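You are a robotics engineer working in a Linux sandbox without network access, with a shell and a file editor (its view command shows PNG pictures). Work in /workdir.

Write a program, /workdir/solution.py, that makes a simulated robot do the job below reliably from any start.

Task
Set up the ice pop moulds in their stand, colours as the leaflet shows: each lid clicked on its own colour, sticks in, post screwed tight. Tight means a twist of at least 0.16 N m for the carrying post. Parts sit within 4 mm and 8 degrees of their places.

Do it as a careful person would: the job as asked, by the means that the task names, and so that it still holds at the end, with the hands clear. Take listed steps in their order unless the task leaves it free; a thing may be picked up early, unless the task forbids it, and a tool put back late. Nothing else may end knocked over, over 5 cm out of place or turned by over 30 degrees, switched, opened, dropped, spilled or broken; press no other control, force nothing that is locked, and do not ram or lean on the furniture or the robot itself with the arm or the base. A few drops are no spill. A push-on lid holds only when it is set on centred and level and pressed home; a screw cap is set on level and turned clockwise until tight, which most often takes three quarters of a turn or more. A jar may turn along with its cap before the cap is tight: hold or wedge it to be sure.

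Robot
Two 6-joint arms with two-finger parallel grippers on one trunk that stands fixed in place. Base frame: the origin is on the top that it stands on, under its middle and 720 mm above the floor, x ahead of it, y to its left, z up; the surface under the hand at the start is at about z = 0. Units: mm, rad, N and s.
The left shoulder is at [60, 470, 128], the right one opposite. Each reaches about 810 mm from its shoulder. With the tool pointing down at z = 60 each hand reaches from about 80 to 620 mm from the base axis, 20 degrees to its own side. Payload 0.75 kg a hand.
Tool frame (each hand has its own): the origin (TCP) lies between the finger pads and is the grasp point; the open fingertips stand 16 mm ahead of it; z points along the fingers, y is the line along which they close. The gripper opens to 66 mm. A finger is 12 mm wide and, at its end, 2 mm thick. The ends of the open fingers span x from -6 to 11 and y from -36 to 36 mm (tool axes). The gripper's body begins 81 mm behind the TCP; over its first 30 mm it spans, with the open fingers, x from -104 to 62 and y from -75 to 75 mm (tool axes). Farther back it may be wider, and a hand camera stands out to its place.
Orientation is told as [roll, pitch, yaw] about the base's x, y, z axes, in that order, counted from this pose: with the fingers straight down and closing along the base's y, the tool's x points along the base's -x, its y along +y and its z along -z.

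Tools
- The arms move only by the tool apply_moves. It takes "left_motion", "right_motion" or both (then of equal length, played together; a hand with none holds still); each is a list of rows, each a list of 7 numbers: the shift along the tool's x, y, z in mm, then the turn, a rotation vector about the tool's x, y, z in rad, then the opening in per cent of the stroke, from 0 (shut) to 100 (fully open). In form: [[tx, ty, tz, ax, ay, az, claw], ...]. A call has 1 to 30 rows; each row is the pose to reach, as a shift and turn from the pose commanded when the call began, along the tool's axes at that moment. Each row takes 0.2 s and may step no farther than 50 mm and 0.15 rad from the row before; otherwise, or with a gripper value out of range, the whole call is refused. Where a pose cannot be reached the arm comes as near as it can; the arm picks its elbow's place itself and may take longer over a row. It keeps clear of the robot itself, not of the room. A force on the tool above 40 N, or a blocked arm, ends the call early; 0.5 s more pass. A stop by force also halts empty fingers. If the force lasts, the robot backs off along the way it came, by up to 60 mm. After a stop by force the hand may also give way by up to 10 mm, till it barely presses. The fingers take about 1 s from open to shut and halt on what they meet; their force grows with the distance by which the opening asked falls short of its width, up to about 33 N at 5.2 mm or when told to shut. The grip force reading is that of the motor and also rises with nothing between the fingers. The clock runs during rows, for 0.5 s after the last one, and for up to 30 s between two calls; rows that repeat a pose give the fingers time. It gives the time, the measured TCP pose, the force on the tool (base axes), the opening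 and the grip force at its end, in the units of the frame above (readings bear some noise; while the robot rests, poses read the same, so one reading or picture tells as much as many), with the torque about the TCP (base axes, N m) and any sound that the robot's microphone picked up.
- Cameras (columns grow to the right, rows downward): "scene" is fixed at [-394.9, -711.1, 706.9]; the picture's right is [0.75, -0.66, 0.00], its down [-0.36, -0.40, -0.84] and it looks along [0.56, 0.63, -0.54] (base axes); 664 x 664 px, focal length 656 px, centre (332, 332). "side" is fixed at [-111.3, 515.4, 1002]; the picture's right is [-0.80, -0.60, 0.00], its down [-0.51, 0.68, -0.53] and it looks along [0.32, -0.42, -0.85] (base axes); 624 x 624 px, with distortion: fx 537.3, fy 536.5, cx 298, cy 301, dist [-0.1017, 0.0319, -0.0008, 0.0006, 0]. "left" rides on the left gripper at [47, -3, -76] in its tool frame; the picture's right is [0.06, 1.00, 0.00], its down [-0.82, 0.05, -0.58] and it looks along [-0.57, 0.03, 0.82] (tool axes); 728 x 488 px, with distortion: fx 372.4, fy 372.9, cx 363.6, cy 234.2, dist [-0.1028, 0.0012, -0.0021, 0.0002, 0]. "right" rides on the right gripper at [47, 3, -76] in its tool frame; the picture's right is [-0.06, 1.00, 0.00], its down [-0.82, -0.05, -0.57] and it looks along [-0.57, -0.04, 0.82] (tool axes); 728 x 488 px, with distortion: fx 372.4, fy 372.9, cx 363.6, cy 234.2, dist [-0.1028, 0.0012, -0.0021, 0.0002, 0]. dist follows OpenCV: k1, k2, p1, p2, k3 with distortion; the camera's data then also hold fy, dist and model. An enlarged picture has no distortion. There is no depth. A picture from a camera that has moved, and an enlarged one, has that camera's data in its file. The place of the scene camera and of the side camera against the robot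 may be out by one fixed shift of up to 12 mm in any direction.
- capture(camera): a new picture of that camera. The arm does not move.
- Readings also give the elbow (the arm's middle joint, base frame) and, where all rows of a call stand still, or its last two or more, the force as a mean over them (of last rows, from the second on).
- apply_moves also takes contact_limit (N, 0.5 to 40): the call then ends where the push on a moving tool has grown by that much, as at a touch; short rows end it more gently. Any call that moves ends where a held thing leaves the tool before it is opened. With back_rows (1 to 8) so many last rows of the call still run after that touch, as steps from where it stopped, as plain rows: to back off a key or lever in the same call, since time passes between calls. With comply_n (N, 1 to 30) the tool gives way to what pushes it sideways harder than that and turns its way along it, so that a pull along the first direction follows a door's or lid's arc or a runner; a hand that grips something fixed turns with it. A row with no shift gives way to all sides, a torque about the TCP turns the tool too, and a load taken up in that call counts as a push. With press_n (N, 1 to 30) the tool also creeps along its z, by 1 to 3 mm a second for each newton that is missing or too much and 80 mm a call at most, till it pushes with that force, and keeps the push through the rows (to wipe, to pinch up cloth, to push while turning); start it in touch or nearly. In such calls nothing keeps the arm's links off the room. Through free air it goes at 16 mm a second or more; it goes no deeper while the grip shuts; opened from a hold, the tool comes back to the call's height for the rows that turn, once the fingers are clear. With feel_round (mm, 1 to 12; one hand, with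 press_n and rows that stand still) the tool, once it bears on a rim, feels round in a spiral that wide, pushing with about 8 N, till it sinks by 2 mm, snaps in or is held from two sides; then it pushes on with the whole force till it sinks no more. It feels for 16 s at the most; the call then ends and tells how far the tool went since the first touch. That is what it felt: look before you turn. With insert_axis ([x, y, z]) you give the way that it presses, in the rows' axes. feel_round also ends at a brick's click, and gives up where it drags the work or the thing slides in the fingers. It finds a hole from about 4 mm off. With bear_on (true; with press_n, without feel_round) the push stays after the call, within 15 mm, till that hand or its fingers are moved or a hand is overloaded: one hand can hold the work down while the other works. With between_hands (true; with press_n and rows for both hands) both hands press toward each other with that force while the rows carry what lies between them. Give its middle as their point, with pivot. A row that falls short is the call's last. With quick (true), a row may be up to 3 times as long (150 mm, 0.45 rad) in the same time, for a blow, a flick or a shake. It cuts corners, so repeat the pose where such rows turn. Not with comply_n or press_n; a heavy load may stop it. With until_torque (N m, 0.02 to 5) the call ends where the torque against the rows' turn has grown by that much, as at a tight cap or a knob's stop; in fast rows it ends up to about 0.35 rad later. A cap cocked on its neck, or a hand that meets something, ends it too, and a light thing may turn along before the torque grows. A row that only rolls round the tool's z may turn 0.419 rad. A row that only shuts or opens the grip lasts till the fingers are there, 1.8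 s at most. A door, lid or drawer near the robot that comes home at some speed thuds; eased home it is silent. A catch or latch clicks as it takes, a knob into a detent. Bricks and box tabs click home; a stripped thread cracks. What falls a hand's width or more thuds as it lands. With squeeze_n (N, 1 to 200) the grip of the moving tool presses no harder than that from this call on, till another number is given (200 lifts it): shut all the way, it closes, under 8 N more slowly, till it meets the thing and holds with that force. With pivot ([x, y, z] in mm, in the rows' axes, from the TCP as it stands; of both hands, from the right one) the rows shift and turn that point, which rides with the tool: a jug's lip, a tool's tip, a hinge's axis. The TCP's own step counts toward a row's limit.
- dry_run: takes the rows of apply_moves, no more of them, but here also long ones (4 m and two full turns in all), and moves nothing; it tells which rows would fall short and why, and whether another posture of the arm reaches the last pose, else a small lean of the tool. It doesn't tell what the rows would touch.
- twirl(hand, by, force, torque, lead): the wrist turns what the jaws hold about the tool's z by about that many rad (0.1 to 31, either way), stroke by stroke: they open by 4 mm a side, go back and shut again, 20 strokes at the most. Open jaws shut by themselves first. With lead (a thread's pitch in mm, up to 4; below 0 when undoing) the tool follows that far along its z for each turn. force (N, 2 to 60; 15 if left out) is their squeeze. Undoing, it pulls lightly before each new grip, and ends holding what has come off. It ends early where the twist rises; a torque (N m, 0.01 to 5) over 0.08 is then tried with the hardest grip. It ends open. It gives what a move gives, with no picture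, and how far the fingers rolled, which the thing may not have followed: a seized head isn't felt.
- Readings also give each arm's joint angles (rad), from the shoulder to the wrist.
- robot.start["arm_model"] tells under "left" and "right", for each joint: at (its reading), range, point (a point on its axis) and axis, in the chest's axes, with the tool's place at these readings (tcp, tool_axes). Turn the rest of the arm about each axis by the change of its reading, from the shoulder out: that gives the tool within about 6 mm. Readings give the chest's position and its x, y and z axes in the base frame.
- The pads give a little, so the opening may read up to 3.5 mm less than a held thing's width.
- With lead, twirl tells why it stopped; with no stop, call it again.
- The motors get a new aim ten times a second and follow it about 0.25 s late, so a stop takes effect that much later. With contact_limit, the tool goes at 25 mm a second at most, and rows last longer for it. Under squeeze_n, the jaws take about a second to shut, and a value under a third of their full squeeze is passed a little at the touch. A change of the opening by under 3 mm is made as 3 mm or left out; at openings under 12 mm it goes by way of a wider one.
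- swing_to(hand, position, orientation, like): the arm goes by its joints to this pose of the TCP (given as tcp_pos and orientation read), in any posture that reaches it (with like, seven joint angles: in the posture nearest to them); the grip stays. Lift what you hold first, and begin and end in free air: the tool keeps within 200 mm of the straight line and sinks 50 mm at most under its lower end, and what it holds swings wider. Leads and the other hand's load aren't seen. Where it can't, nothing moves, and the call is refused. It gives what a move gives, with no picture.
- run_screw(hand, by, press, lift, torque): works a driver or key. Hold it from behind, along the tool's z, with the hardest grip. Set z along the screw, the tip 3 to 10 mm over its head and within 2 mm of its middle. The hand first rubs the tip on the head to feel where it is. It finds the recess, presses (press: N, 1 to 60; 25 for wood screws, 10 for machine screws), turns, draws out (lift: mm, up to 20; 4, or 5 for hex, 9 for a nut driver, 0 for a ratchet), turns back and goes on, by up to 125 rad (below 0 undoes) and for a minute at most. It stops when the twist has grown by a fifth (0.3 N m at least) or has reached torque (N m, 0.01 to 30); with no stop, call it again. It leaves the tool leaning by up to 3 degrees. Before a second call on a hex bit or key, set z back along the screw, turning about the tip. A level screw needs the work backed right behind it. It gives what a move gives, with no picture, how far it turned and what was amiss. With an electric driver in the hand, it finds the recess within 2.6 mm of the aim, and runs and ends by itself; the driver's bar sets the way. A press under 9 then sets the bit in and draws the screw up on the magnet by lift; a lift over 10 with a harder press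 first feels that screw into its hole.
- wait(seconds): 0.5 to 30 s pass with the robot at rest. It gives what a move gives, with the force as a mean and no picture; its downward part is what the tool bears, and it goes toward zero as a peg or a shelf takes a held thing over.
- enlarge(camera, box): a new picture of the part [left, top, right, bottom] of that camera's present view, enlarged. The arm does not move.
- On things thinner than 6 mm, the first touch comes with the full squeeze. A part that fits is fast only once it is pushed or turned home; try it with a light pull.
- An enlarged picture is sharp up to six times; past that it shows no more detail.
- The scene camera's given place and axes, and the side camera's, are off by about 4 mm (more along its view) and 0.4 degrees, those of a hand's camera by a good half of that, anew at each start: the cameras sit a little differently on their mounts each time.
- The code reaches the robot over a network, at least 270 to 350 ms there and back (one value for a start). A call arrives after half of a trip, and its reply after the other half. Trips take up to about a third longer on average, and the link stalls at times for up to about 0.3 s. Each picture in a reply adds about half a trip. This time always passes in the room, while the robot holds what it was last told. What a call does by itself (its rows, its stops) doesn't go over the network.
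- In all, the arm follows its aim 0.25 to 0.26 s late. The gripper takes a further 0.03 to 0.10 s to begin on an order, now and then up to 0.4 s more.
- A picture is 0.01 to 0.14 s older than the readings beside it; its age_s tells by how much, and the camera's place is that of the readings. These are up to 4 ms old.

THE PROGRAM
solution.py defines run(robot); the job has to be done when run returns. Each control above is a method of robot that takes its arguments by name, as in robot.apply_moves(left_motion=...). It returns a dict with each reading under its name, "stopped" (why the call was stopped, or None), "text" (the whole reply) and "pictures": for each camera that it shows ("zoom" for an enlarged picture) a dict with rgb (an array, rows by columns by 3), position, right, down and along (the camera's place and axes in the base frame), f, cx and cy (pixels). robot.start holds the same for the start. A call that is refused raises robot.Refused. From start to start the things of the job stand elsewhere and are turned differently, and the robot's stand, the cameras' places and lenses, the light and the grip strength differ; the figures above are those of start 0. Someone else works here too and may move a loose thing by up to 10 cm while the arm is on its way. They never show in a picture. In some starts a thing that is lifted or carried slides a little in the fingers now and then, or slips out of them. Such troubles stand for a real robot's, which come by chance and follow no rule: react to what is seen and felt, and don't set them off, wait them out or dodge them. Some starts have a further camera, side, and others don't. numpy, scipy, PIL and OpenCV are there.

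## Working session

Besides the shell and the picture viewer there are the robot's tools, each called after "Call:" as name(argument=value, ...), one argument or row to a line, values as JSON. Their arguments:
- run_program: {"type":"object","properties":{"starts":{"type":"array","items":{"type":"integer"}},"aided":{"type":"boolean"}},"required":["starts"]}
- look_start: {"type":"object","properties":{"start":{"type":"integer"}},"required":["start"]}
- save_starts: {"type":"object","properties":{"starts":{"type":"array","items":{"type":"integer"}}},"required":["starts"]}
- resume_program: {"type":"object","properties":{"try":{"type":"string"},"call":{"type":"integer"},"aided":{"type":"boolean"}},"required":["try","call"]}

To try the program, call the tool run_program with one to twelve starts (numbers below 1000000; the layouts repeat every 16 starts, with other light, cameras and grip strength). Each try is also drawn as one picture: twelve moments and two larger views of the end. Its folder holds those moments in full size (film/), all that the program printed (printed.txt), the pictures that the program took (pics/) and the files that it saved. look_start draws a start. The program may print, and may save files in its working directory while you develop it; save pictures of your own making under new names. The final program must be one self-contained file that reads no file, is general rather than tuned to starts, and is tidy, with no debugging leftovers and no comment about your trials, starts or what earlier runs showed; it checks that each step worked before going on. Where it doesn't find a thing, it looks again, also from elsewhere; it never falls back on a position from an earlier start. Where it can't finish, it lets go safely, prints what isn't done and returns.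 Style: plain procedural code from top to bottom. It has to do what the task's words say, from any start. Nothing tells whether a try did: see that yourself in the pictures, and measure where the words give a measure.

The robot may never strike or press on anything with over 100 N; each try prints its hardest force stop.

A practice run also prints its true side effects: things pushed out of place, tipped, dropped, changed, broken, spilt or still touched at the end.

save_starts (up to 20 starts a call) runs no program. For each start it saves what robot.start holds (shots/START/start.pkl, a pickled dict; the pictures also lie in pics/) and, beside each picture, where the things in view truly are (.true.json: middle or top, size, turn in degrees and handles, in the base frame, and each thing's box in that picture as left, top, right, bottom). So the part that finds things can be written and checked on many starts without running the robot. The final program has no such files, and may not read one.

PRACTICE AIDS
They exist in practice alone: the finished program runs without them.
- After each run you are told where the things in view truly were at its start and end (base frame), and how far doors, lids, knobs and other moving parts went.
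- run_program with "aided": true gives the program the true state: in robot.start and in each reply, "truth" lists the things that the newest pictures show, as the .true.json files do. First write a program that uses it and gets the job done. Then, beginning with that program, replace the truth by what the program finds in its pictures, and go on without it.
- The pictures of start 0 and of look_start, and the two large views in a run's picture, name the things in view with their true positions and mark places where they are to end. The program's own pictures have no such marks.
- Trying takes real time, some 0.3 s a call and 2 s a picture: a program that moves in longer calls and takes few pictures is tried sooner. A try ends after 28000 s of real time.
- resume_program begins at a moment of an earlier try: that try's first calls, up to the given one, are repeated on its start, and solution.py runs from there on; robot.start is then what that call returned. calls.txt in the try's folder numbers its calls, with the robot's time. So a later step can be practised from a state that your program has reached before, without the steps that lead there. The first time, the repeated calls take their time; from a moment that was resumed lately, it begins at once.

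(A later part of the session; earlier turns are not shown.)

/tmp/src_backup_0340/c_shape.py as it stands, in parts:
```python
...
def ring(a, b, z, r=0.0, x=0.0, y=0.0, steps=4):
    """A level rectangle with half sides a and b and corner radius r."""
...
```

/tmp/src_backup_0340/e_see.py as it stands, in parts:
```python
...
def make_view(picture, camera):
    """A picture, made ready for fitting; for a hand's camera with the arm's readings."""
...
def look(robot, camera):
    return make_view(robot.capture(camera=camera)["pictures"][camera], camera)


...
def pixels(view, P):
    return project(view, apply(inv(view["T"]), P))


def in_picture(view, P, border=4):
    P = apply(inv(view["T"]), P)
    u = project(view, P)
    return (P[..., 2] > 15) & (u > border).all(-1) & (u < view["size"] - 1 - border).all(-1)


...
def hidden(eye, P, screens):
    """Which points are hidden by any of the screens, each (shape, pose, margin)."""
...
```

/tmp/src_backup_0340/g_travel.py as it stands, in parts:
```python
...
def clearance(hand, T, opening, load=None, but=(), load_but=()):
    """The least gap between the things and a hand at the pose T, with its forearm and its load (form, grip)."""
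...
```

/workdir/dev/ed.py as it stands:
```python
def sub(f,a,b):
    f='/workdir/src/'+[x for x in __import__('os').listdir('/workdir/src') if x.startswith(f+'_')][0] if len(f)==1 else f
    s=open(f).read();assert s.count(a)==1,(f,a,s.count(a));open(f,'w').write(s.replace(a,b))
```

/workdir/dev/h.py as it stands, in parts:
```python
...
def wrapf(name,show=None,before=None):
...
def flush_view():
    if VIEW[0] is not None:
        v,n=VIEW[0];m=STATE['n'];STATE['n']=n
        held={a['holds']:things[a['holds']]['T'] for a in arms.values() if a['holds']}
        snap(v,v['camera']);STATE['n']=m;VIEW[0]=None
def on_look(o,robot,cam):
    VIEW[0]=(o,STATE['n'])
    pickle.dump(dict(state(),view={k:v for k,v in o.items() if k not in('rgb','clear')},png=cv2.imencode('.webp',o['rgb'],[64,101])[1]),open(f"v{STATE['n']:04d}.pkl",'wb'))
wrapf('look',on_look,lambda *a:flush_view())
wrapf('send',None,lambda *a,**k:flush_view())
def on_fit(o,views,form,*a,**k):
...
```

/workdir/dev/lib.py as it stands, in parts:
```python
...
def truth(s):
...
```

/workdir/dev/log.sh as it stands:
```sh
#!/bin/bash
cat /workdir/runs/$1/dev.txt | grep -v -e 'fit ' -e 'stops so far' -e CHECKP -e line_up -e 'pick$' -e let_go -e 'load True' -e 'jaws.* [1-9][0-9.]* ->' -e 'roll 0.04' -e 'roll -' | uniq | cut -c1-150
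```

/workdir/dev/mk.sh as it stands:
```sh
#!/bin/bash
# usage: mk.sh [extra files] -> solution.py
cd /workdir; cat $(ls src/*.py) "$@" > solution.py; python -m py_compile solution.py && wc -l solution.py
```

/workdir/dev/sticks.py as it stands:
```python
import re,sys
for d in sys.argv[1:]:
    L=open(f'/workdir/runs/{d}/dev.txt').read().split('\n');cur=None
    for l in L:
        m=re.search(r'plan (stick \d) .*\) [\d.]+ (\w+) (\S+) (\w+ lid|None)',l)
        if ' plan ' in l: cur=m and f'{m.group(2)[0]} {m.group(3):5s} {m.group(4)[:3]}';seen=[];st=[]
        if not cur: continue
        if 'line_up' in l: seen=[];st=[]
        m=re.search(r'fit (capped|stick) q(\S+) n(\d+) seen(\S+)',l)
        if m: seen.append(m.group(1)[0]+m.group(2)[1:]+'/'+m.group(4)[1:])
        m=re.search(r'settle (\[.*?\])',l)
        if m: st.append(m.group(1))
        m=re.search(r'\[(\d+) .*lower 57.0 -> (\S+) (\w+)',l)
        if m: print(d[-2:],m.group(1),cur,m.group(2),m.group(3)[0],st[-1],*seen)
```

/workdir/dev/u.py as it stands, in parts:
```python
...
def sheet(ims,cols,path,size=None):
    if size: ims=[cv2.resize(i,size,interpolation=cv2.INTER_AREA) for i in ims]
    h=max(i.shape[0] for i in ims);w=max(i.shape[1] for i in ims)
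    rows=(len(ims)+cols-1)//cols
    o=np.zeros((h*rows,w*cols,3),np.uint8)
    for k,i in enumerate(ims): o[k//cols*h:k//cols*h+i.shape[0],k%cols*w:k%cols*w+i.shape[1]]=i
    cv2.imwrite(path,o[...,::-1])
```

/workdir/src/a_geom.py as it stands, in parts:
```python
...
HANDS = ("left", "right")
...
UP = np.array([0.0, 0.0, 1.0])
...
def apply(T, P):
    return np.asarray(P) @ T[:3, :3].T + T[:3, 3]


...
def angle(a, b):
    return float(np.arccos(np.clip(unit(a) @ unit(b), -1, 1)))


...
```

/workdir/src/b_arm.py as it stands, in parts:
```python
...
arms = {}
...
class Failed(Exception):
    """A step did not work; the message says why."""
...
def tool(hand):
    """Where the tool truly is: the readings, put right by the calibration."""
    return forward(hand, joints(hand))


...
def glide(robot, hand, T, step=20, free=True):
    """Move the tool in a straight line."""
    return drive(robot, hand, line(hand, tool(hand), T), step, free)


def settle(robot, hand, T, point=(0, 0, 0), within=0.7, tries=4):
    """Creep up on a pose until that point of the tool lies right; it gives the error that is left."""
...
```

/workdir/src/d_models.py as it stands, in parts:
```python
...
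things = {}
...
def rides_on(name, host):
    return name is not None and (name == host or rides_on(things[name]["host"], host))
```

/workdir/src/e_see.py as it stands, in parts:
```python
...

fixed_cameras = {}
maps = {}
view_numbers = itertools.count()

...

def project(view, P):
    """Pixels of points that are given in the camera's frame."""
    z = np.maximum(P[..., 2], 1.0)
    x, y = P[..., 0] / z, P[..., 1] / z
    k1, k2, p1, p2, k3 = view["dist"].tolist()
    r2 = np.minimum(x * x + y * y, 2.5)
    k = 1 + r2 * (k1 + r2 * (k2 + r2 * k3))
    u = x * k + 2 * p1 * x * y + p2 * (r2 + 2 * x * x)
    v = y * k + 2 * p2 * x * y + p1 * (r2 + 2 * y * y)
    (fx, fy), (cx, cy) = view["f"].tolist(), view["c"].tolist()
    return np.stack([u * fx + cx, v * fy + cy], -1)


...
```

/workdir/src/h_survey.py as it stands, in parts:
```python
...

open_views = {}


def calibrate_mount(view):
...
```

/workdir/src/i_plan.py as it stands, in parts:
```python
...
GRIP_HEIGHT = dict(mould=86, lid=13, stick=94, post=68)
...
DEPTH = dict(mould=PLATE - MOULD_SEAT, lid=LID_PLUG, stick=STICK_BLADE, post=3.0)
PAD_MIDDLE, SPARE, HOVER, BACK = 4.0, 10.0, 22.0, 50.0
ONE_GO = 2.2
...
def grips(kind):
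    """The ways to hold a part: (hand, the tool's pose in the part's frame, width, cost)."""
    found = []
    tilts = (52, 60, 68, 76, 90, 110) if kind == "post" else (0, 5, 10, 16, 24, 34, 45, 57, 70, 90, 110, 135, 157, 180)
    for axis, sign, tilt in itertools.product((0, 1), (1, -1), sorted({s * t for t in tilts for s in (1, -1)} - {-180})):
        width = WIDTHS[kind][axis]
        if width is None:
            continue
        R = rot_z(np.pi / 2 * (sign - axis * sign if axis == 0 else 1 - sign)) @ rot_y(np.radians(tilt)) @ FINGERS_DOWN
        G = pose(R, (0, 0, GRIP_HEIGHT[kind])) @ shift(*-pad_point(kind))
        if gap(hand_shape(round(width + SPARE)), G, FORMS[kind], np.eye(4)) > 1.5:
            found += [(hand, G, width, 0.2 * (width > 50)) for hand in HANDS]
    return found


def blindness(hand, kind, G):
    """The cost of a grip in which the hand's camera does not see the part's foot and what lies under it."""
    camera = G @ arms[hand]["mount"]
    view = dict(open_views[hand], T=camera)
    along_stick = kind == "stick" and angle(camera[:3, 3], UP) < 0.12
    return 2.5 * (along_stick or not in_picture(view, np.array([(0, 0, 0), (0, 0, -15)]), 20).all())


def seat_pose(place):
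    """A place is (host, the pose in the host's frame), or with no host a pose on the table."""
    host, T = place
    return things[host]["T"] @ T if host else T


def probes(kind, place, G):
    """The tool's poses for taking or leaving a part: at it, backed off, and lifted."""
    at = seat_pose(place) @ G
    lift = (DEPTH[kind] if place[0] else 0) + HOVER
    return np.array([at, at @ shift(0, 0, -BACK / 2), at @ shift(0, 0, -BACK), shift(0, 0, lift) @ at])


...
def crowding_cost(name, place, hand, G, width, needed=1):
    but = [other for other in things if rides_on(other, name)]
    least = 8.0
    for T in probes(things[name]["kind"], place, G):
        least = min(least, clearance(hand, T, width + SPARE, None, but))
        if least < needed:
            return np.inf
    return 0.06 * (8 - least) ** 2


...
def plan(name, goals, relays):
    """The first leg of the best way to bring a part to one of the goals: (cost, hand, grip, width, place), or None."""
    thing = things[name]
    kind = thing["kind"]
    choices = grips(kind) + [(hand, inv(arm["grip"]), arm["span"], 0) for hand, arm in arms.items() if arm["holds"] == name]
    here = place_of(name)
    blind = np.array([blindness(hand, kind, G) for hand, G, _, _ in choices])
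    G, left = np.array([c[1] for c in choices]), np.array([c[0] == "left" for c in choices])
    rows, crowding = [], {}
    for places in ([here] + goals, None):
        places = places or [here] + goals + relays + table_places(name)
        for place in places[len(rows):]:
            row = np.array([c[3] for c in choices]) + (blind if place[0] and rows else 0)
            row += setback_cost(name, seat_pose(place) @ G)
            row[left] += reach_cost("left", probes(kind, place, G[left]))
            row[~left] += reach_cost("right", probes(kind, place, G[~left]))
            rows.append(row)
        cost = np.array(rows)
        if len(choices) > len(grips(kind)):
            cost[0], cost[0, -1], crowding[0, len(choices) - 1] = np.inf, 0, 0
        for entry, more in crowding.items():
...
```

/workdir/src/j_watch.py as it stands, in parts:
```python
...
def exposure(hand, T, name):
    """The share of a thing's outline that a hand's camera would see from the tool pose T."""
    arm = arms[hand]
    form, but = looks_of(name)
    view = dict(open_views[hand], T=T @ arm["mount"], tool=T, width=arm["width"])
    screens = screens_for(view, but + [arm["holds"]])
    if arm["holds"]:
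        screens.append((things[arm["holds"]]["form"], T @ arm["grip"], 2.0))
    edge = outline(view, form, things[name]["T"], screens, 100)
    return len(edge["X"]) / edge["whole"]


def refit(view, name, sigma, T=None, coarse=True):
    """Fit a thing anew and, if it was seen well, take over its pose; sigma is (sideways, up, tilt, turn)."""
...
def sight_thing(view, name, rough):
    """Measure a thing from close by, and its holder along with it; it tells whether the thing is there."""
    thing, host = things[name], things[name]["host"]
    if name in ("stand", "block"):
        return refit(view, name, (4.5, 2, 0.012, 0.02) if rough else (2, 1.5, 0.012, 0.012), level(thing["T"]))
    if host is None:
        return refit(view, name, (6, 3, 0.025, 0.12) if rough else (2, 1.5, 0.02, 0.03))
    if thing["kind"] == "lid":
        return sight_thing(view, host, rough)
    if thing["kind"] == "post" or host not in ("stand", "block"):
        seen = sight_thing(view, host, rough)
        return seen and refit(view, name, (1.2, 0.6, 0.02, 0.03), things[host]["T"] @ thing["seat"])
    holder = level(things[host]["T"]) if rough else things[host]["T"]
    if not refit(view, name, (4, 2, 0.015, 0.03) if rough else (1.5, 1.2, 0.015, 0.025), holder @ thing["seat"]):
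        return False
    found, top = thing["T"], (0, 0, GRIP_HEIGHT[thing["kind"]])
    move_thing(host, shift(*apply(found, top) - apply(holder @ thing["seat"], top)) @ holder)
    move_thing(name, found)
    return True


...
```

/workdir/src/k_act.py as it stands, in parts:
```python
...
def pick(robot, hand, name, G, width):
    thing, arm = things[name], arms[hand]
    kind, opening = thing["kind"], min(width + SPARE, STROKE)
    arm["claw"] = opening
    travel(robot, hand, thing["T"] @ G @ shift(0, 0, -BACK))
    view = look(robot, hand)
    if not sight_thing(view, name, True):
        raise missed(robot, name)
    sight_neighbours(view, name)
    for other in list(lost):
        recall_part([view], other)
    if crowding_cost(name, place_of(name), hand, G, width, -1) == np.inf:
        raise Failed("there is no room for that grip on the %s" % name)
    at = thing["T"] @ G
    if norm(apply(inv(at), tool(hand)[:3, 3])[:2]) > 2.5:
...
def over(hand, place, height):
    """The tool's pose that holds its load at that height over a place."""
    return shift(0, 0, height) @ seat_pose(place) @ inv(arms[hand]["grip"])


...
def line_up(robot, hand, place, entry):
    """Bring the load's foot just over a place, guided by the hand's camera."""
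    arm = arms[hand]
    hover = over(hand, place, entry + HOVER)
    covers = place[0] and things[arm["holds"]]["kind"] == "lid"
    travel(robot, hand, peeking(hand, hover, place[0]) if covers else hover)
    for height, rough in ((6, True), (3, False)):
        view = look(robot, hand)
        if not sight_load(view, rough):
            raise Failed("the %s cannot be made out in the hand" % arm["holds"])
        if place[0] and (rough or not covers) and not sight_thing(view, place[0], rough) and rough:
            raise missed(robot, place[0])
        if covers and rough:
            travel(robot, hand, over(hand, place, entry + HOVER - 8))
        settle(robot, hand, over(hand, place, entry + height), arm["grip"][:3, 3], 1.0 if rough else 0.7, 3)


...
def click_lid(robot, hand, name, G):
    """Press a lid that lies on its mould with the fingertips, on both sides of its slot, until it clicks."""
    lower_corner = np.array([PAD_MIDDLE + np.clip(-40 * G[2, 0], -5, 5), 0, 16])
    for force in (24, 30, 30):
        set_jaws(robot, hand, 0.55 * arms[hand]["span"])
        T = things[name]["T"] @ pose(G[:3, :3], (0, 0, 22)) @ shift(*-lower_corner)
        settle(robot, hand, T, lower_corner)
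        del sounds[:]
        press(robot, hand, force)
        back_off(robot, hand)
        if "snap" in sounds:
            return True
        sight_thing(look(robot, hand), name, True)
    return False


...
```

Call:
run_program(
  starts=[0,17],
)

```text
start 0: the program ran to its end; ended at 121 s after 82 calls; force stops 0; side effects: none; picture: runs/031_start0/film.png
truly, at the start (base frame, mm): red mould middle [398.0, 266.0, 44.0], turned -159.0 degrees; pop stick middle [248.0, -193.0, 61.0], turned -90.0 degrees; orange mould middle [404.0, 80.0, 44.0], turned 138.0 degrees; pop stick middle [247.0, -238.0, 61.0], turned -90.0 degrees; yellow mould middle [124.0, 104.0, 44.0], turned 21.0 degrees; pop stick middle [247.0, -283.0, 61.0], turned -90.0 degrees; green mould middle [42.0, 201.0, 44.0], turned -144.0 degrees; pop stick middle [204.0, -192.0, 61.0], turned -90.0 degrees; blue mould middle [167.0, 277.0, 44.0], turned -99.0 degrees; pop stick middle [203.0, -237.0, 61.0], turned -90.0 degrees; purple mould middle [478.0, 407.0, 44.0], turned -164.0 degrees; pop stick middle [203.0, -282.0, 61.0], turned -90.0 degrees; red lid middle [87.0, -20.0, 9.0], turned -76.0 degrees; orange lid middle [459.0, -351.0, 9.0], turned -86.0 degrees; yellow lid middle [407.0, -13.0, 9.0], turned 176.0 degrees; green lid middle [476.0, -250.0, 9.0], turned -59.0 degrees
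truly, at the end (base frame, mm): red mould middle [398.0, 266.0, 44.0], turned -159.0 degrees; pop stick middle [248.0, -193.0, 61.0], turned -90.0 degrees; orange mould middle [404.0, 80.0, 44.0], turned 138.0 degrees; pop stick middle [247.0, -238.0, 61.0], turned -90.0 degrees; yellow mould middle [124.0, 104.0, 44.0], turned 21.0 degrees; pop stick middle [247.0, -283.0, 61.0], turned -90.0 degrees; green mould middle [42.0, 201.0, 44.0], turned -144.0 degrees; pop stick middle [204.0, -192.0, 61.0], turned -90.0 degrees; blue mould middle [167.0, 277.0, 44.0], turned -99.0 degrees; pop stick middle [203.0, -237.0, 61.0], turned -90.0 degrees; purple mould middle [478.0, 407.0, 44.0], turned -164.0 degrees; pop stick middle [203.0, -282.0, 61.0], turned -90.0 degrees; red lid middle [87.0, -20.0, 9.0], turned -76.0 degrees; orange lid middle [459.0, -351.0, 9.0], turned -86.0 degrees; yellow lid middle [407.0, -13.0, 9.0], turned 176.0 degrees; green lid middle [476.0, -250.0, 9.0], turned -59.0 degrees
left [75.3, 46.8, 435.3, 18.4, 7.5, 4.0] [0.59, 0.4, 0.78, 0.35, 0.02, 0.36]
right [97.5, 34.5, -48.9, 23.7, 165.6, 1.3] [0.62, 0.21, -0.11, 0.47, 0.3, 0.08]

start 17: the program ran to its end; ended at 120 s after 82 calls; force stops 0; side effects: none; picture: runs/031_start17/film.png
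truly, at the start (base frame, mm): red mould middle [489.0, 274.0, 44.0], turned -87.0 degrees; pop stick middle [270.0, -247.0, 61.0], turned -82.0 degrees; orange mould middle [395.0, 111.0, 44.0], turned 102.0 degrees; pop stick middle [276.0, -291.0, 61.0], turned -82.0 degrees; yellow mould middle [435.0, 207.0, 44.0], turned 174.0 degrees; pop stick middle [282.0, -336.0, 61.0], turned -82.0 degrees; green mould middle [220.0, 485.0, 44.0], turned -171.0 degrees; pop stick middle [226.0, -253.0, 61.0], turned -82.0 degrees; blue mould middle [397.0, 446.0, 44.0], turned 44.0 degrees; pop stick middle [233.0, -297.0, 61.0], turned -82.0 degrees; purple mould middle [120.0, 284.0, 44.0], turned 154.0 degrees; pop stick middle [239.0, -342.0, 61.0], turned -82.0 degrees; red lid middle [379.0, -263.0, 9.0], turned -74.0 degrees; orange lid middle [151.0, -282.0, 9.0], turned 124.0 degrees; yellow lid middle [345.0, -461.0, 9.0], turned -141.0 degrees; green lid middle [410.0, -83.0, 9.0], turned -121.0 degrees
truly, at the end (base frame, mm): red mould middle [489.0, 274.0, 44.0], turned -87.0 degrees; pop stick middle [270.0, -247.0, 61.0], turned -82.0 degrees; orange mould middle [395.0, 111.0, 44.0], turned 102.0 degrees; pop stick middle [276.0, -291.0, 61.0], turned -82.0 degrees; yellow mould middle [435.0, 207.0, 44.0], turned 174.0 degrees; pop stick middle [282.0, -336.0, 61.0], turned -82.0 degrees; green mould middle [220.0, 485.0, 44.0], turned -171.0 degrees; pop stick middle [226.0, -253.0, 61.0], turned -82.0 degrees; blue mould middle [397.0, 446.0, 44.0], turned 44.0 degrees; pop stick middle [233.0, -297.0, 61.0], turned -82.0 degrees; purple mould middle [120.0, 284.0, 44.0], turned 154.0 degrees; pop stick middle [239.0, -342.0, 61.0], turned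 -82.0 degrees; red lid middle [379.0, -263.0, 9.0], turned -74.0 degrees; orange lid middle [151.0, -282.0, 9.0], turned 124.0 degrees; yellow lid middle [345.0, -461.0, 9.0], turned -141.0 degrees; green lid middle [410.0, -83.0, 9.0], turned -121.0 degrees
left [51.1, 41.6, 288.4, 15.9, -15.2, -0.0] [0.48, 0.36, 0.76, 0.26, -0.04, -0.0]
right [65.9, 33.7, 376.1, 18.3, 104.1, 4.8] [0.64, 0.37, 0.83, 0.26, 0.27, 0.38]
```

```bash
cd /workdir; cat > /tmp/e.py <<'EOF'
exec(open('/workdir/dev/ed.py').read())
sub('e','''def project(view, P):''','''def look_closely(robot, hand, P):
    """An enlarged picture of the points P from a hand's camera."""
    view = dict(open_views[hand], T=tool(hand) @ arms[hand]["mount"])
    u, size = pixels(view, P), view["size"]
    half = np.clip((np.ptp(u, axis=0) / size).max() / 2 + 0.03, 0.2, 0.5) * size
    middle = np.clip((u.max(0) + u.min(0)) / 2, half, size - half)
    box = np.r_[middle - half, middle + half].round().astype(int).tolist()
    return make_view(robot.enlarge(camera=hand, box=box)["pictures"]["zoom"], hand)


def project(view, P):''')
sub('e','fixed_cameras = {}\n','fixed_cameras = {}\nopen_views = {}\n')
sub('h','''
open_views = {}
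''','')
sub('i','''found += [(hand, G, width, 0.2 * (width > 50)) for hand in HANDS]''','''found += [(hand, G, width, ENDWISE_COST[kind] * (axis == 0)) for hand in HANDS]''')
sub('i','''PAD_MIDDLE, SPARE''','''ENDWISE_COST = dict(mould=0.2, lid=0.2, stick=0.9, post=0)
PAD_MIDDLE, SPARE''')
sub('i','''def blindness(hand, kind, G):
    """The cost of a grip in which the hand's camera does not see the part's foot and what lies under it."""
    camera = G @ arms[hand]["mount"]
    view = dict(open_views[hand], T=camera)
    along_stick = kind == "stick" and angle(camera[:3, 3], UP) < 0.12
    return 2.5 * (along_stick or not in_picture(view, np.array([(0, 0, 0), (0, 0, -15)]), 20).all())''','''def fitting_cost(hand, kind, G):
    """The cost of fitting a part in this grip: the camera should see its foot, and a lid wants a straight push."""
    camera = G @ arms[hand]["mount"]
    view = dict(open_views[hand], T=camera)
    along_stick = kind == "stick" and angle(camera[:3, 3], UP) < 0.12
    blind = along_stick or not in_picture(view, np.array([(0, 0, 0), (0, 0, -15)]), 20).all()
    return 2.5 * blind + (kind == "lid") * (angle(G[:3, 2], -UP) / 0.24) ** 2''')
sub('i','''    blind = np.array([blindness(hand, kind, G) for hand, G, _, _ in choices])''','''    fitting = np.array([fitting_cost(hand, kind, G) for hand, G, _, _ in choices])''')
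sub('i','(blind if place[0] and rows else 0)','(fitting if place[0] and rows else 0)')
sub('i','''    but = [other for other in things if rides_on(other, name)]
    least = 8.0
    for T in probes(things[name]["kind"], place, G):
        least = min(least, clearance(hand, T, width + SPARE, None, but))
        if least < needed:
            return np.inf
    return 0.06 * (8 - least) ** 2''','''    """The cost of other things coming near the hand at a place, or hiding the place from its camera."""
    kind, but = things[name]["kind"], [other for other in things if rides_on(other, name)]
    marks = apply(seat_pose(place), np.vstack([ring(12, 6, DEPTH[kind] + 3), ring(5, 3, GRIP_HEIGHT[kind])]))
    screens = [(t["form"], t["T"], 1.0) for other, t in things.items() if other not in but]
    least, shade = 8.0, 0.0
    for T in probes(kind, place, G):
        least = min(least, clearance(hand, T, width + SPARE, None, but))
        if least < needed:
            return np.inf
        shade += hidden((T @ arms[hand]["mount"])[:3, 3], marks, screens).mean()
    return 0.06 * (8 - least) ** 2 + shade''')
sub('j','''        return seen and refit(view, name, (1.2''','''        return (seen or not rough) and refit(view, name, (1.2''')
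sub('k','''    arm = arms[hand]
    hover = over(hand, place, entry + HOVER)
    covers = place[0] and things[arm["holds"]]["kind"] == "lid"
''','''    arm = arms[hand]
    load = things[arm["holds"]]
    hover = over(hand, place, entry + HOVER)
    covers = place[0] and load["kind"] == "lid"
''')
sub('k','''        view = look(robot, hand)
        if not sight_load''','''        if load["kind"] == "stick" and not rough:
            view = look_closely(robot, hand, apply(load["T"], np.vstack([load["form"]["corners"], ring(28, 16, -6)])))
        else:
            view = look(robot, hand)
        if not sight_load''')
sub('k','''        settle(robot, hand, over(hand, place, entry + height), arm["grip"][:3, 3], 1.0 if rough else 0.7, 3)
''','''        error = settle(robot, hand, over(hand, place, entry + height), arm["grip"][:3, 3], 1.0 if rough else 0.7, 3)
    if norm(error[:2]) > 3 or abs(error[2]) > 5:
        glide(robot, hand, over(hand, place, entry + HOVER))
        raise Failed("the %s does not come to rest over its place" % arm["holds"])
''')
sub('k','for force in (24, 30, 30):','for force in (24, 27):')
H='/workdir/dev/h.py'
sub(H,"wrapf('send',None","wrapf('look_closely',lambda o,r,c,P:on_look(o,r,c),lambda *a:flush_view())\nwrapf('send',None")
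EOF
python /tmp/e.py; cat > dev/exp12.py <<'EOF'
RESUME='/workdir/runs/025_start17/ck0653.pkl'
EOF
dev/mk.sh dev/h.py dev/exp12.py
```

```text
2224 solution.py
```

Call:
resume_program(
  try="025_start17",
  call=653,
)

```text
start 17: the program ran to its end; ended at 1606 s after 10 calls; force stops 0; side effects: none; picture: runs/032_start17/film.png
truly, at the start (base frame, mm): red mould middle [489.0, 274.0, 44.0], turned -87.0 degrees; pop stick middle [270.0, -247.0, 61.0], turned -82.0 degrees; orange mould middle [395.0, 111.0, 44.0], turned 102.0 degrees; pop stick middle [276.0, -291.0, 61.0], turned -82.0 degrees; yellow mould middle [435.0, 207.0, 44.0], turned 174.0 degrees; pop stick middle [282.0, -336.0, 61.0], turned -82.0 degrees; green mould middle [220.0, 485.0, 44.0], turned -171.0 degrees; pop stick middle [226.0, -253.0, 61.0], turned -82.0 degrees; blue mould middle [397.0, 446.0, 44.0], turned 44.0 degrees; pop stick middle [233.0, -297.0, 61.0], turned -82.0 degrees; purple mould middle [120.0, 284.0, 44.0], turned 154.0 degrees; pop stick middle [239.0, -342.0, 61.0], turned -82.0 degrees; red lid middle [379.0, -263.0, 9.0], turned -74.0 degrees; orange lid middle [151.0, -282.0, 9.0], turned 124.0 degrees; yellow lid middle [345.0, -461.0, 9.0], turned -141.0 degrees; green lid middle [410.0, -83.0, 9.0], turned -121.0 degrees
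truly, at the end (base frame, mm): red mould middle [316.0, 104.0, 52.0], turned -90.0 degrees; pop stick middle [270.0, -247.0, 61.0], turned -82.0 degrees; orange mould middle [315.0, 19.0, 52.0], turned -90.0 degrees; pop stick middle [276.0, -291.0, 61.0], turned -82.0 degrees; yellow mould middle [315.0, -64.0, 52.0], turned 90.0 degrees; pop stick middle [282.0, -336.0, 61.0], turned -82.0 degrees; green mould middle [236.0, 105.0, 52.0], turned 90.0 degrees; pop stick middle [66.0, 125.0, 4.0], turned -68.0 degrees; blue mould middle [234.0, 19.0, 52.0], turned -90.0 degrees; pop stick middle [233.0, -297.0, 61.0], turned -82.0 degrees; purple mould middle [235.0, -65.0, 52.0], turned 90.0 degrees; pop stick middle [239.0, -342.0, 61.0], turned -82.0 degrees; red lid middle [316.0, 104.0, 98.0], turned -91.0 degrees; orange lid middle [315.0, 19.0, 98.0], turned -90.0 degrees; yellow lid middle [315.0, -64.0, 98.0], turned 90.0 degrees; green lid middle [236.0, 105.0, 98.0], turned 89.0 degrees
```

```bash
cd /workdir; python dev/sticks.py 032_start17; dev/log.sh 032_start17 | grep -e plan -e FAIL -e '!!'
```

```text
[654 1587]   !! apply_moves stopped in row 1 (left hand): the force on the tool changed by as much as was asked; the commanded pose now lies on the ro
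```

```bash
cd /workdir; cut -c1-200 runs/032_start17/dev.txt | tail -22; cat runs/032_start17/printed.txt
```

```text
    maps[key] = maps.pop(key) if key in maps else make(view, *more)
                                                  ~~~~^^^^^^^^^^^^^
  File "solution.py", line 611, in colour_map
    hue, width, least = HUES[colour]
                        ~~~~^^^^^^^^
KeyError: None

[663 1605] PRINT      ~~~~~~~~~~~~~~~~~~~~~~^^^^^^^^^^^^^^
  File "solution.py", line 964, in vivid_and_pale_patches
    vivid = patches(view, colour)
  File "solution.py", line 955, in patches
    mask = (colour_map(view, colour, ease) > 0.5).astype(np.uint8)
            ~~~~~~~~~~^^^^^^^^^^^^^^^^^^^^
  File "solution.py", line 496, in recall
    maps[key] = maps.pop(key) if key in maps else make(view, *more)
                                                  ~~~~^^^^^^^^^^^^^
  File "solution.py", line 611, in colour_map
    hue, width, least = HUES[colour]
                        ~~~~^^^^^^^^
KeyError: None

[663 1605] END real 12s {'robot': '(0.0,0.0,0.0|0.0 t0.0)', 'stand': '(279.2,21.7,-0.2|90.3 t0.0)', 'leaflet': '(497.7,18.1,0.0|-2.5 t0.0)', 'block': '(255.8,-291.3,1.1|-81.8 t0.0)', 'tray': '(289.6,3
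```

```bash
cd /workdir; cat > /tmp/a.py <<'EOF'
exec(open('/workdir/dev/lib.py').read())
ims=[]
for s in range(16):
    c=pickle.load(open(f'/workdir/shots/{s}/start.pkl','rb'));v=make_view(c['pictures']['scene'],'s%d'%s)
    o,st=truth(s);P=np.mean([x['centre'] for x in st],0) if st else np.array([250,-250,60.])
    u=pixels(v,P).astype(int).clip(75,v['size']-75)
    ims.append(cv2.resize(v['rgb'][u[1]-75:u[1]+75,u[0]-75:u[0]+75],(180,180)))
sheet(ims,8,'/workdir/v/a.png')
EOF
python /tmp/a.py; for s in 17 18 19 20; do grep -h -B3 'load ' runs/025_start$s/dev.txt | awk '/fit /{l=$0} /load /{print l}' | sed 's/\[/ /g;s/\]/ /g' | awk '{if($8*$8+$10*$10>6||$12*$12>6)print}' ; done | head -20
```

```text
 180 504      fit mould q0.89 n134 seen0.58   1.1 -0.1  5.1    0.4 -0.3 -0.1 
 255 680      fit mould q0.77 n126 seen0.63  2.2 0.1 6.    -0.1 -0.4  0.1 
 388 963      fit lid q0.93 n188 seen0.83  -0.  -0.1  4.     0.3  0.9 -0.1 
 569 1384      fit lid q0.80 n156 seen0.84  0.5 0.  0.5   0.3 4.8 0.1 
 728 1757      fit stick q0.85 n64 seen0.58  -3.8 -0.3  6.5   -0.1  2.1 -0.1 
 87 282      fit post q0.82 n117 seen0.55   1.1  0.1 -2.5   -0.4  1.   0.4 
 172 476      fit mould q0.86 n134 seen0.60  -1.3 -0.   5.1    0.1 -0.6 -0.1 
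 247 653      fit mould q0.82 n133 seen0.63  -0.1  0.   2.7    0.1 -0.   0.1 
 309 798      fit mould q0.83 n131 seen0.60   0.  -0.1  5.    -0.2 -0.  -0.1 
 336 873      fit mould q0.73 n121 seen0.64  -0.1 -0.1  1.4   -0.  -3.5  0.  
 389 996      fit lid q0.85 n163 seen0.86  1.2 0.4 2.7   -0.2  2.5  0.2 
 513 1324      fit lid q0.87 n162 seen0.84   0.1  0.1 -0.3   0.  4.2 0.2 
 932 2305      fit stick q0.92 n65 seen0.59  -1.8 -0.1  2.5   1.4 1.6 1.4 
 390 947      fit lid q0.86 n177 seen0.87   0.9 -0.  -2.    -0.1  4.  -0.2 
 465 1117      fit lid q0.87 n161 seen0.83   0.6  0.1 -1.7    0.1  3.4 -0.1 
```

View /workdir/v/a.png

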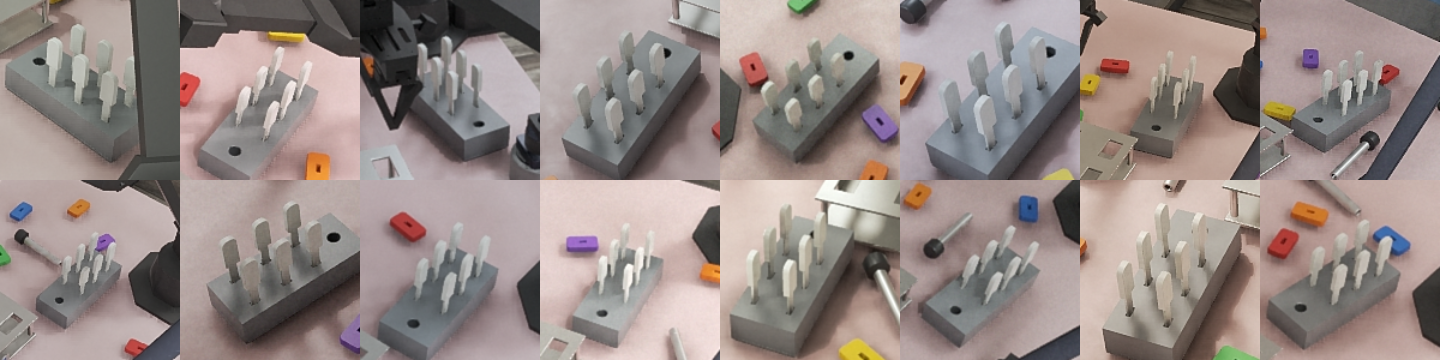

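```bash
cd /workdir; ls; wc -l src/*.py; cat src/a_geom.py src/b_arm.py
```

```text
__pycache__
dev
pics
runs
shots
solution.py
src
start0
v
  101 src/a_geom.py
  188 src/b_arm.py
   86 src/c_shape.py
  105 src/d_models.py
  355 src/e_see.py
  251 src/f_find.py
  141 src/g_travel.py
  175 src/h_survey.py
  151 src/i_plan.py
  165 src/j_watch.py
  185 src/k_act.py
  215 src/l_job.py
 2118 total
"""Ice pop set: screw the post on, then put in the moulds, the lids and the sticks.

Lengths are in mm, angles in rad, poses are 4 x 4 matrices in the base frame.
Each part is found by fitting its outline to the pictures. A grip is chosen that is
free of collisions at both ends; the hand's camera then guides the pick and the placing.
"""
import collections
import functools
import itertools

import cv2
import numpy as np
from numpy.linalg import inv, norm
from scipy.optimize import least_squares
from scipy.spatial import ConvexHull
from scipy.spatial.transform import Rotation

HANDS = ("left", "right")
COLOURS = ("red", "orange", "yellow", "green", "blue", "purple")
UP = np.array([0.0, 0.0, 1.0])


# ---------------------------------------------------------------- poses

def rot_x(a):
    c, s = np.cos(a), np.sin(a)
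    return np.array([[1, 0, 0], [0, c, -s], [0, s, c]])


def rot_y(a):
    c, s = np.cos(a), np.sin(a)
    return np.array([[c, 0, s], [0, 1, 0], [-s, 0, c]])


def rot_z(a):
    c, s = np.cos(a), np.sin(a)
    return np.array([[c, -s, 0], [s, c, 0], [0, 0, 1]])


def pose(R=None, p=(0, 0, 0)):
    T = np.eye(4)
    if R is not None:
        T[:3, :3] = R
    T[:3, 3] = p
    return T


def shift(x, y, z):
    return pose(None, (x, y, z))


def flat(x, y, yaw, z=0.0):
    return pose(rot_z(yaw), (x, y, z))


def twist(x):
    """The pose for a shift and a rotation vector."""
    return pose(cv2.Rodrigues(np.array(x[3:6], float))[0], x[:3])


def untwist(T):
    return np.r_[T[:3, 3], Rotation.from_matrix(T[:3, :3]).as_rotvec()]


def apply(T, P):
    return np.asarray(P) @ T[:3, :3].T + T[:3, 3]


def unit(v):
    return v / (norm(v, axis=-1, keepdims=True) + 1e-12)


def angle(a, b):
    return float(np.arccos(np.clip(unit(a) @ unit(b), -1, 1)))


def wrap(a):
    return (a + np.pi) % (2 * np.pi) - np.pi


def heading(T):
    return np.arctan2(T[1, 0], T[0, 0])


def level(T):
    return flat(*T[:2, 3], heading(T))


def blend(A, B, t):
    turn = untwist(inv(A) @ B)[3:]
    return pose(A[:3, :3] @ twist(np.r_[0, 0, 0, turn * t])[:3, :3], A[:3, 3] + (B[:3, 3] - A[:3, 3]) * t)


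HALF_TURN = flat(0, 0, np.pi)
FINGERS_DOWN = np.diag([-1.0, 1.0, -1.0])


def tool_pose(x, y, z, yaw=0.0, pitch=0.0):
    return pose(rot_z(yaw) @ rot_y(pitch) @ FINGERS_DOWN, (x, y, z))


# ---------------------------------------------------------------- the arms

SHOULDERS = dict(left=np.array([60.0, 470, 128]), right=np.array([60.0, -470, 128]))
UPPER_ARM, UPPER_BEND, FOREARM, HAND_LENGTH = np.hypot(300, 59.55), np.arctan2(59.55, 300), 300.0, 199.7
WRIST_TO_TOOL = np.array([[0.0, 0, 1], [0, 1, 0], [-1, 0, 0]])
LOWEST = np.array([-2.5, -1.6, 0.5, -2.8, 0.3, -2.85])
HIGHEST = np.array([2.5, 1.12, 2.85, 2.8, 2.05, 2.85])
STROKE = 66.0

arms = {}
sounds = []


class Failed(Exception):
    """A step did not work; the message says why."""


def attempt(step, robot, *more):
    """Take a step; it tells whether the step worked, and prints why not."""
    try:
        step(robot, *more)
        return True
    except (Failed, robot.Refused) as trouble:
        print(trouble)
        return False


def elbow_and_wrist(hand, q):
    out = np.array([np.cos(q[0]), np.sin(q[0]), 0])
    elbow = SHOULDERS[hand] + UPPER_ARM * (out * np.sin(q[1] + UPPER_BEND) + UP * np.cos(q[1] + UPPER_BEND))
    return elbow, elbow + FOREARM * (out * np.sin(q[1] + q[2]) + UP * np.cos(q[1] + q[2]))


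def forward(hand, q):
    """The tool's pose at these six joint angles."""
    R = rot_z(q[0]) @ rot_y(q[1] + q[2] - np.pi / 2) @ rot_x(q[3]) @ rot_y(q[4]) @ rot_x(q[5]) @ WRIST_TO_TOOL
    return pose(R, elbow_and_wrist(hand, q)[1] + HAND_LENGTH * R[:, 2])


def joints_for(hand, T):
    """The joint angles for tool poses, elbow up and wrist bent down; out of reach the arm is stretched."""
    w = T[..., :3, 3] - HAND_LENGTH * T[..., :3, 2] - SHOULDERS[hand]
    turn, rise = np.arctan2(w[..., 1], w[..., 0]), np.arctan2(w[..., 2], np.hypot(w[..., 0], w[..., 1]))
    d = np.clip(norm(w, axis=-1), 20, UPPER_ARM + FOREARM - 0.01)
    upper = np.pi / 2 - rise - np.arccos((UPPER_ARM ** 2 + d * d - FOREARM ** 2) / (2 * UPPER_ARM * d)) - UPPER_BEND
    fore = np.arccos((FOREARM ** 2 + d * d - UPPER_ARM ** 2) / (2 * FOREARM * d)) - rise
    c, s, flatness, drop = np.cos(turn), np.sin(turn), np.cos(fore), np.sin(fore)
    forearm = np.stack([c * flatness, s * flatness, -drop, -s, c, 0 * c, c * drop, s * drop, flatness], -1)
    M = forearm.reshape(w.shape + (3,)) @ T[..., :3, :3] @ WRIST_TO_TOOL.T
    return np.stack([turn, upper, fore + np.pi / 2 - upper, np.arctan2(M[..., 1, 0], -M[..., 2, 0]),
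                     np.arccos(np.clip(M[..., 0, 0], -1, 1)), np.arctan2(M[..., 0, 1], M[..., 0, 2])], -1)


def leeway(hand, q):
    """How far the nearest joint is from the end of its range; below 0 the pose is not to be used."""
    q = q - arms[hand]["offset"]
    return np.minimum(q - LOWEST, HIGHEST - q).min(-1)


def read_pose(reply, hand):
    return pose(Rotation.from_euler("xyz", reply[hand + "_orientation"]).as_matrix() @ FINGERS_DOWN,
                reply[hand + "_tcp_pos"])


def joints(hand):
    return arms[hand]["read"] + arms[hand]["offset"]


def tool(hand):
    """Where the tool truly is: the readings, put right by the calibration."""
    return forward(hand, joints(hand))


def note(reply):
    if reply.get("heard"):
        sounds.append(str(reply["heard"]))
    for hand in HANDS:
        arm = arms[hand]
        arm.update(read=joints_for(hand, read_pose(reply, hand)), width=reply[hand + "_width"],
                   force=np.array(reply[hand + "_ft_force"]))
        if arm["holds"]:
            move_thing(arm["holds"], tool(hand) @ arm["grip"])
    return reply


def set_up_arms(start):
    for hand in HANDS:
        mount = inv(read_pose(start, hand)) @ camera_pose(start["pictures"][hand])
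        arms[hand] = dict(offset=np.zeros(6), mount=mount, aim=None, claw=STROKE,
                          trim=np.zeros((2, 6)), holds=None, grip=None, span=0.0)
    note(start)


def command(hand, read, way):
    """The pose to command so that the joints, which sag and rub, come to these readings going that way."""
    r = norm((elbow_and_wrist(hand, read)[1] - SHOULDERS[hand])[:2])
    sag = np.array([0, 0.07 * r - 7.5, 5.5, 0, 0, 0]) / 1000
    friction = np.array([2.2, 0.026 * r + 7.0, 7.2, 3.0, 3.4, 2.8]) / 1000
    back, forth = arms[hand]["trim"]
    return forward(hand, read - sag + (forth + back) / 2 + way * (friction + (forth - back) / 2))


def take_aim(robot, hand):
    """Give the arm its present place as an absolute aim, since some calls leave the aim unknown."""
    arm = arms[hand]
    arm["aim"] = command(hand, arm["read"], 0)
    orientation = Rotation.from_matrix(arm["aim"][:3, :3] @ FINGERS_DOWN).as_euler("xyz")
    try:
        note(robot.swing_to(hand=hand, position=arm["aim"][:3, 3].tolist(), orientation=orientation.tolist()))
    except robot.Refused:
        arm["aim"] = forward(hand, arm["read"])


def send(robot, hand, aims, **options):
    """Play a list of commanded poses."""
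    arm = arms[hand]
    claw = float(np.clip(100 * arm["claw"] / STROKE, 0, 100))
    for k in range(0, len(aims), 18):
        part = aims[k:k + 18]
        rows = [untwist(inv(arm["aim"]) @ T).tolist() + [claw] for T in part]
        reply = note(robot.apply_moves(**{hand + "_motion": rows}, **options))
        arm["aim"] = part[-1]
        if reply["stopped"] or "press_n" in options or "short" in reply["text"]:
            take_aim(robot, hand)
            break
    if arm["holds"] and arm["width"] < 0.5 * arm["span"]:
        name, arm["holds"] = arm["holds"], None
        lose(name, True)
        raise Failed("the %s slipped out of the fingers" % name)
    return reply


def drive(robot, hand, path, step=36, free=True):
    """Follow a path of true joint angles against sag and friction; a free move refines their estimates."""
    arm = arms[hand]
    q, way, aims = arm["read"], np.zeros(6), []
    for goal in path:
        goal = goal - arm["offset"]
        length = norm(forward(hand, q)[:3, 3] - forward(hand, goal)[:3, 3])
        count = int(max(length / step, abs(goal - q)[:3].max() * 450 / step, abs(goal - q).sum() / 0.15)) + 1
        way = np.where(abs(goal - q) > 0.0008, np.sign(goal - q), way)
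        aims += [command(hand, at, way) for at in np.linspace(q, goal, count + 1)[1:]]
        q = goal
    reply = send(robot, hand, spaced(arm["aim"], aims + aims[-1:] * 2 + [command(hand, q, 0)]))
    if norm(forward(hand, q)[:3, 3] - forward(hand, arm["read"])[:3, 3]) > 8:
        take_aim(robot, hand)
    elif free and not reply["stopped"]:
        error = np.clip(q - arm["read"], -0.012, 0.012)
        arm["trim"] = np.clip(arm["trim"] + 0.35 * error * [way < 0, way > 0], -0.015, 0.015)
    return reply


def spaced(last, aims):
    """The same commanded poses, with more between them where a row would be too long."""
    out = []
    for T in aims:
        D = untwist(inv(last) @ T)
        count = int(max(norm(D[:3]) / 48, norm(D[3:]) / 0.14)) + 1
        out += [blend(last, T, (k + 1) / count) for k in range(count)]
        last = T
    return out


def line(hand, A, B):
    count = int(max(norm(A[:3, 3] - B[:3, 3]) / 15, norm(untwist(inv(A) @ B)[3:]) / 0.1)) + 1
    return [joints_for(hand, blend(A, B, (k + 1) / count)) for k in range(count)]


def glide(robot, hand, T, step=20, free=True):
    """Move the tool in a straight line."""
    return drive(robot, hand, line(hand, tool(hand), T), step, free)


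def settle(robot, hand, T, point=(0, 0, 0), within=0.7, tries=4):
    """Creep up on a pose until that point of the tool lies right; it gives the error that is left."""
    for _ in range(tries):
        if norm((apply(tool(hand), point) - apply(T, point)) * [1, 1, 0.6]) < within:
            break
        if glide(robot, hand, T)["stopped"]:
            break
    return apply(tool(hand), point) - apply(T, point)


def set_jaws(robot, hand, opening, squeeze=200):
    arms[hand]["claw"] = opening
    return send(robot, hand, [arms[hand]["aim"]] * (2 if opening == 0 else 1), squeeze_n=squeeze)
```

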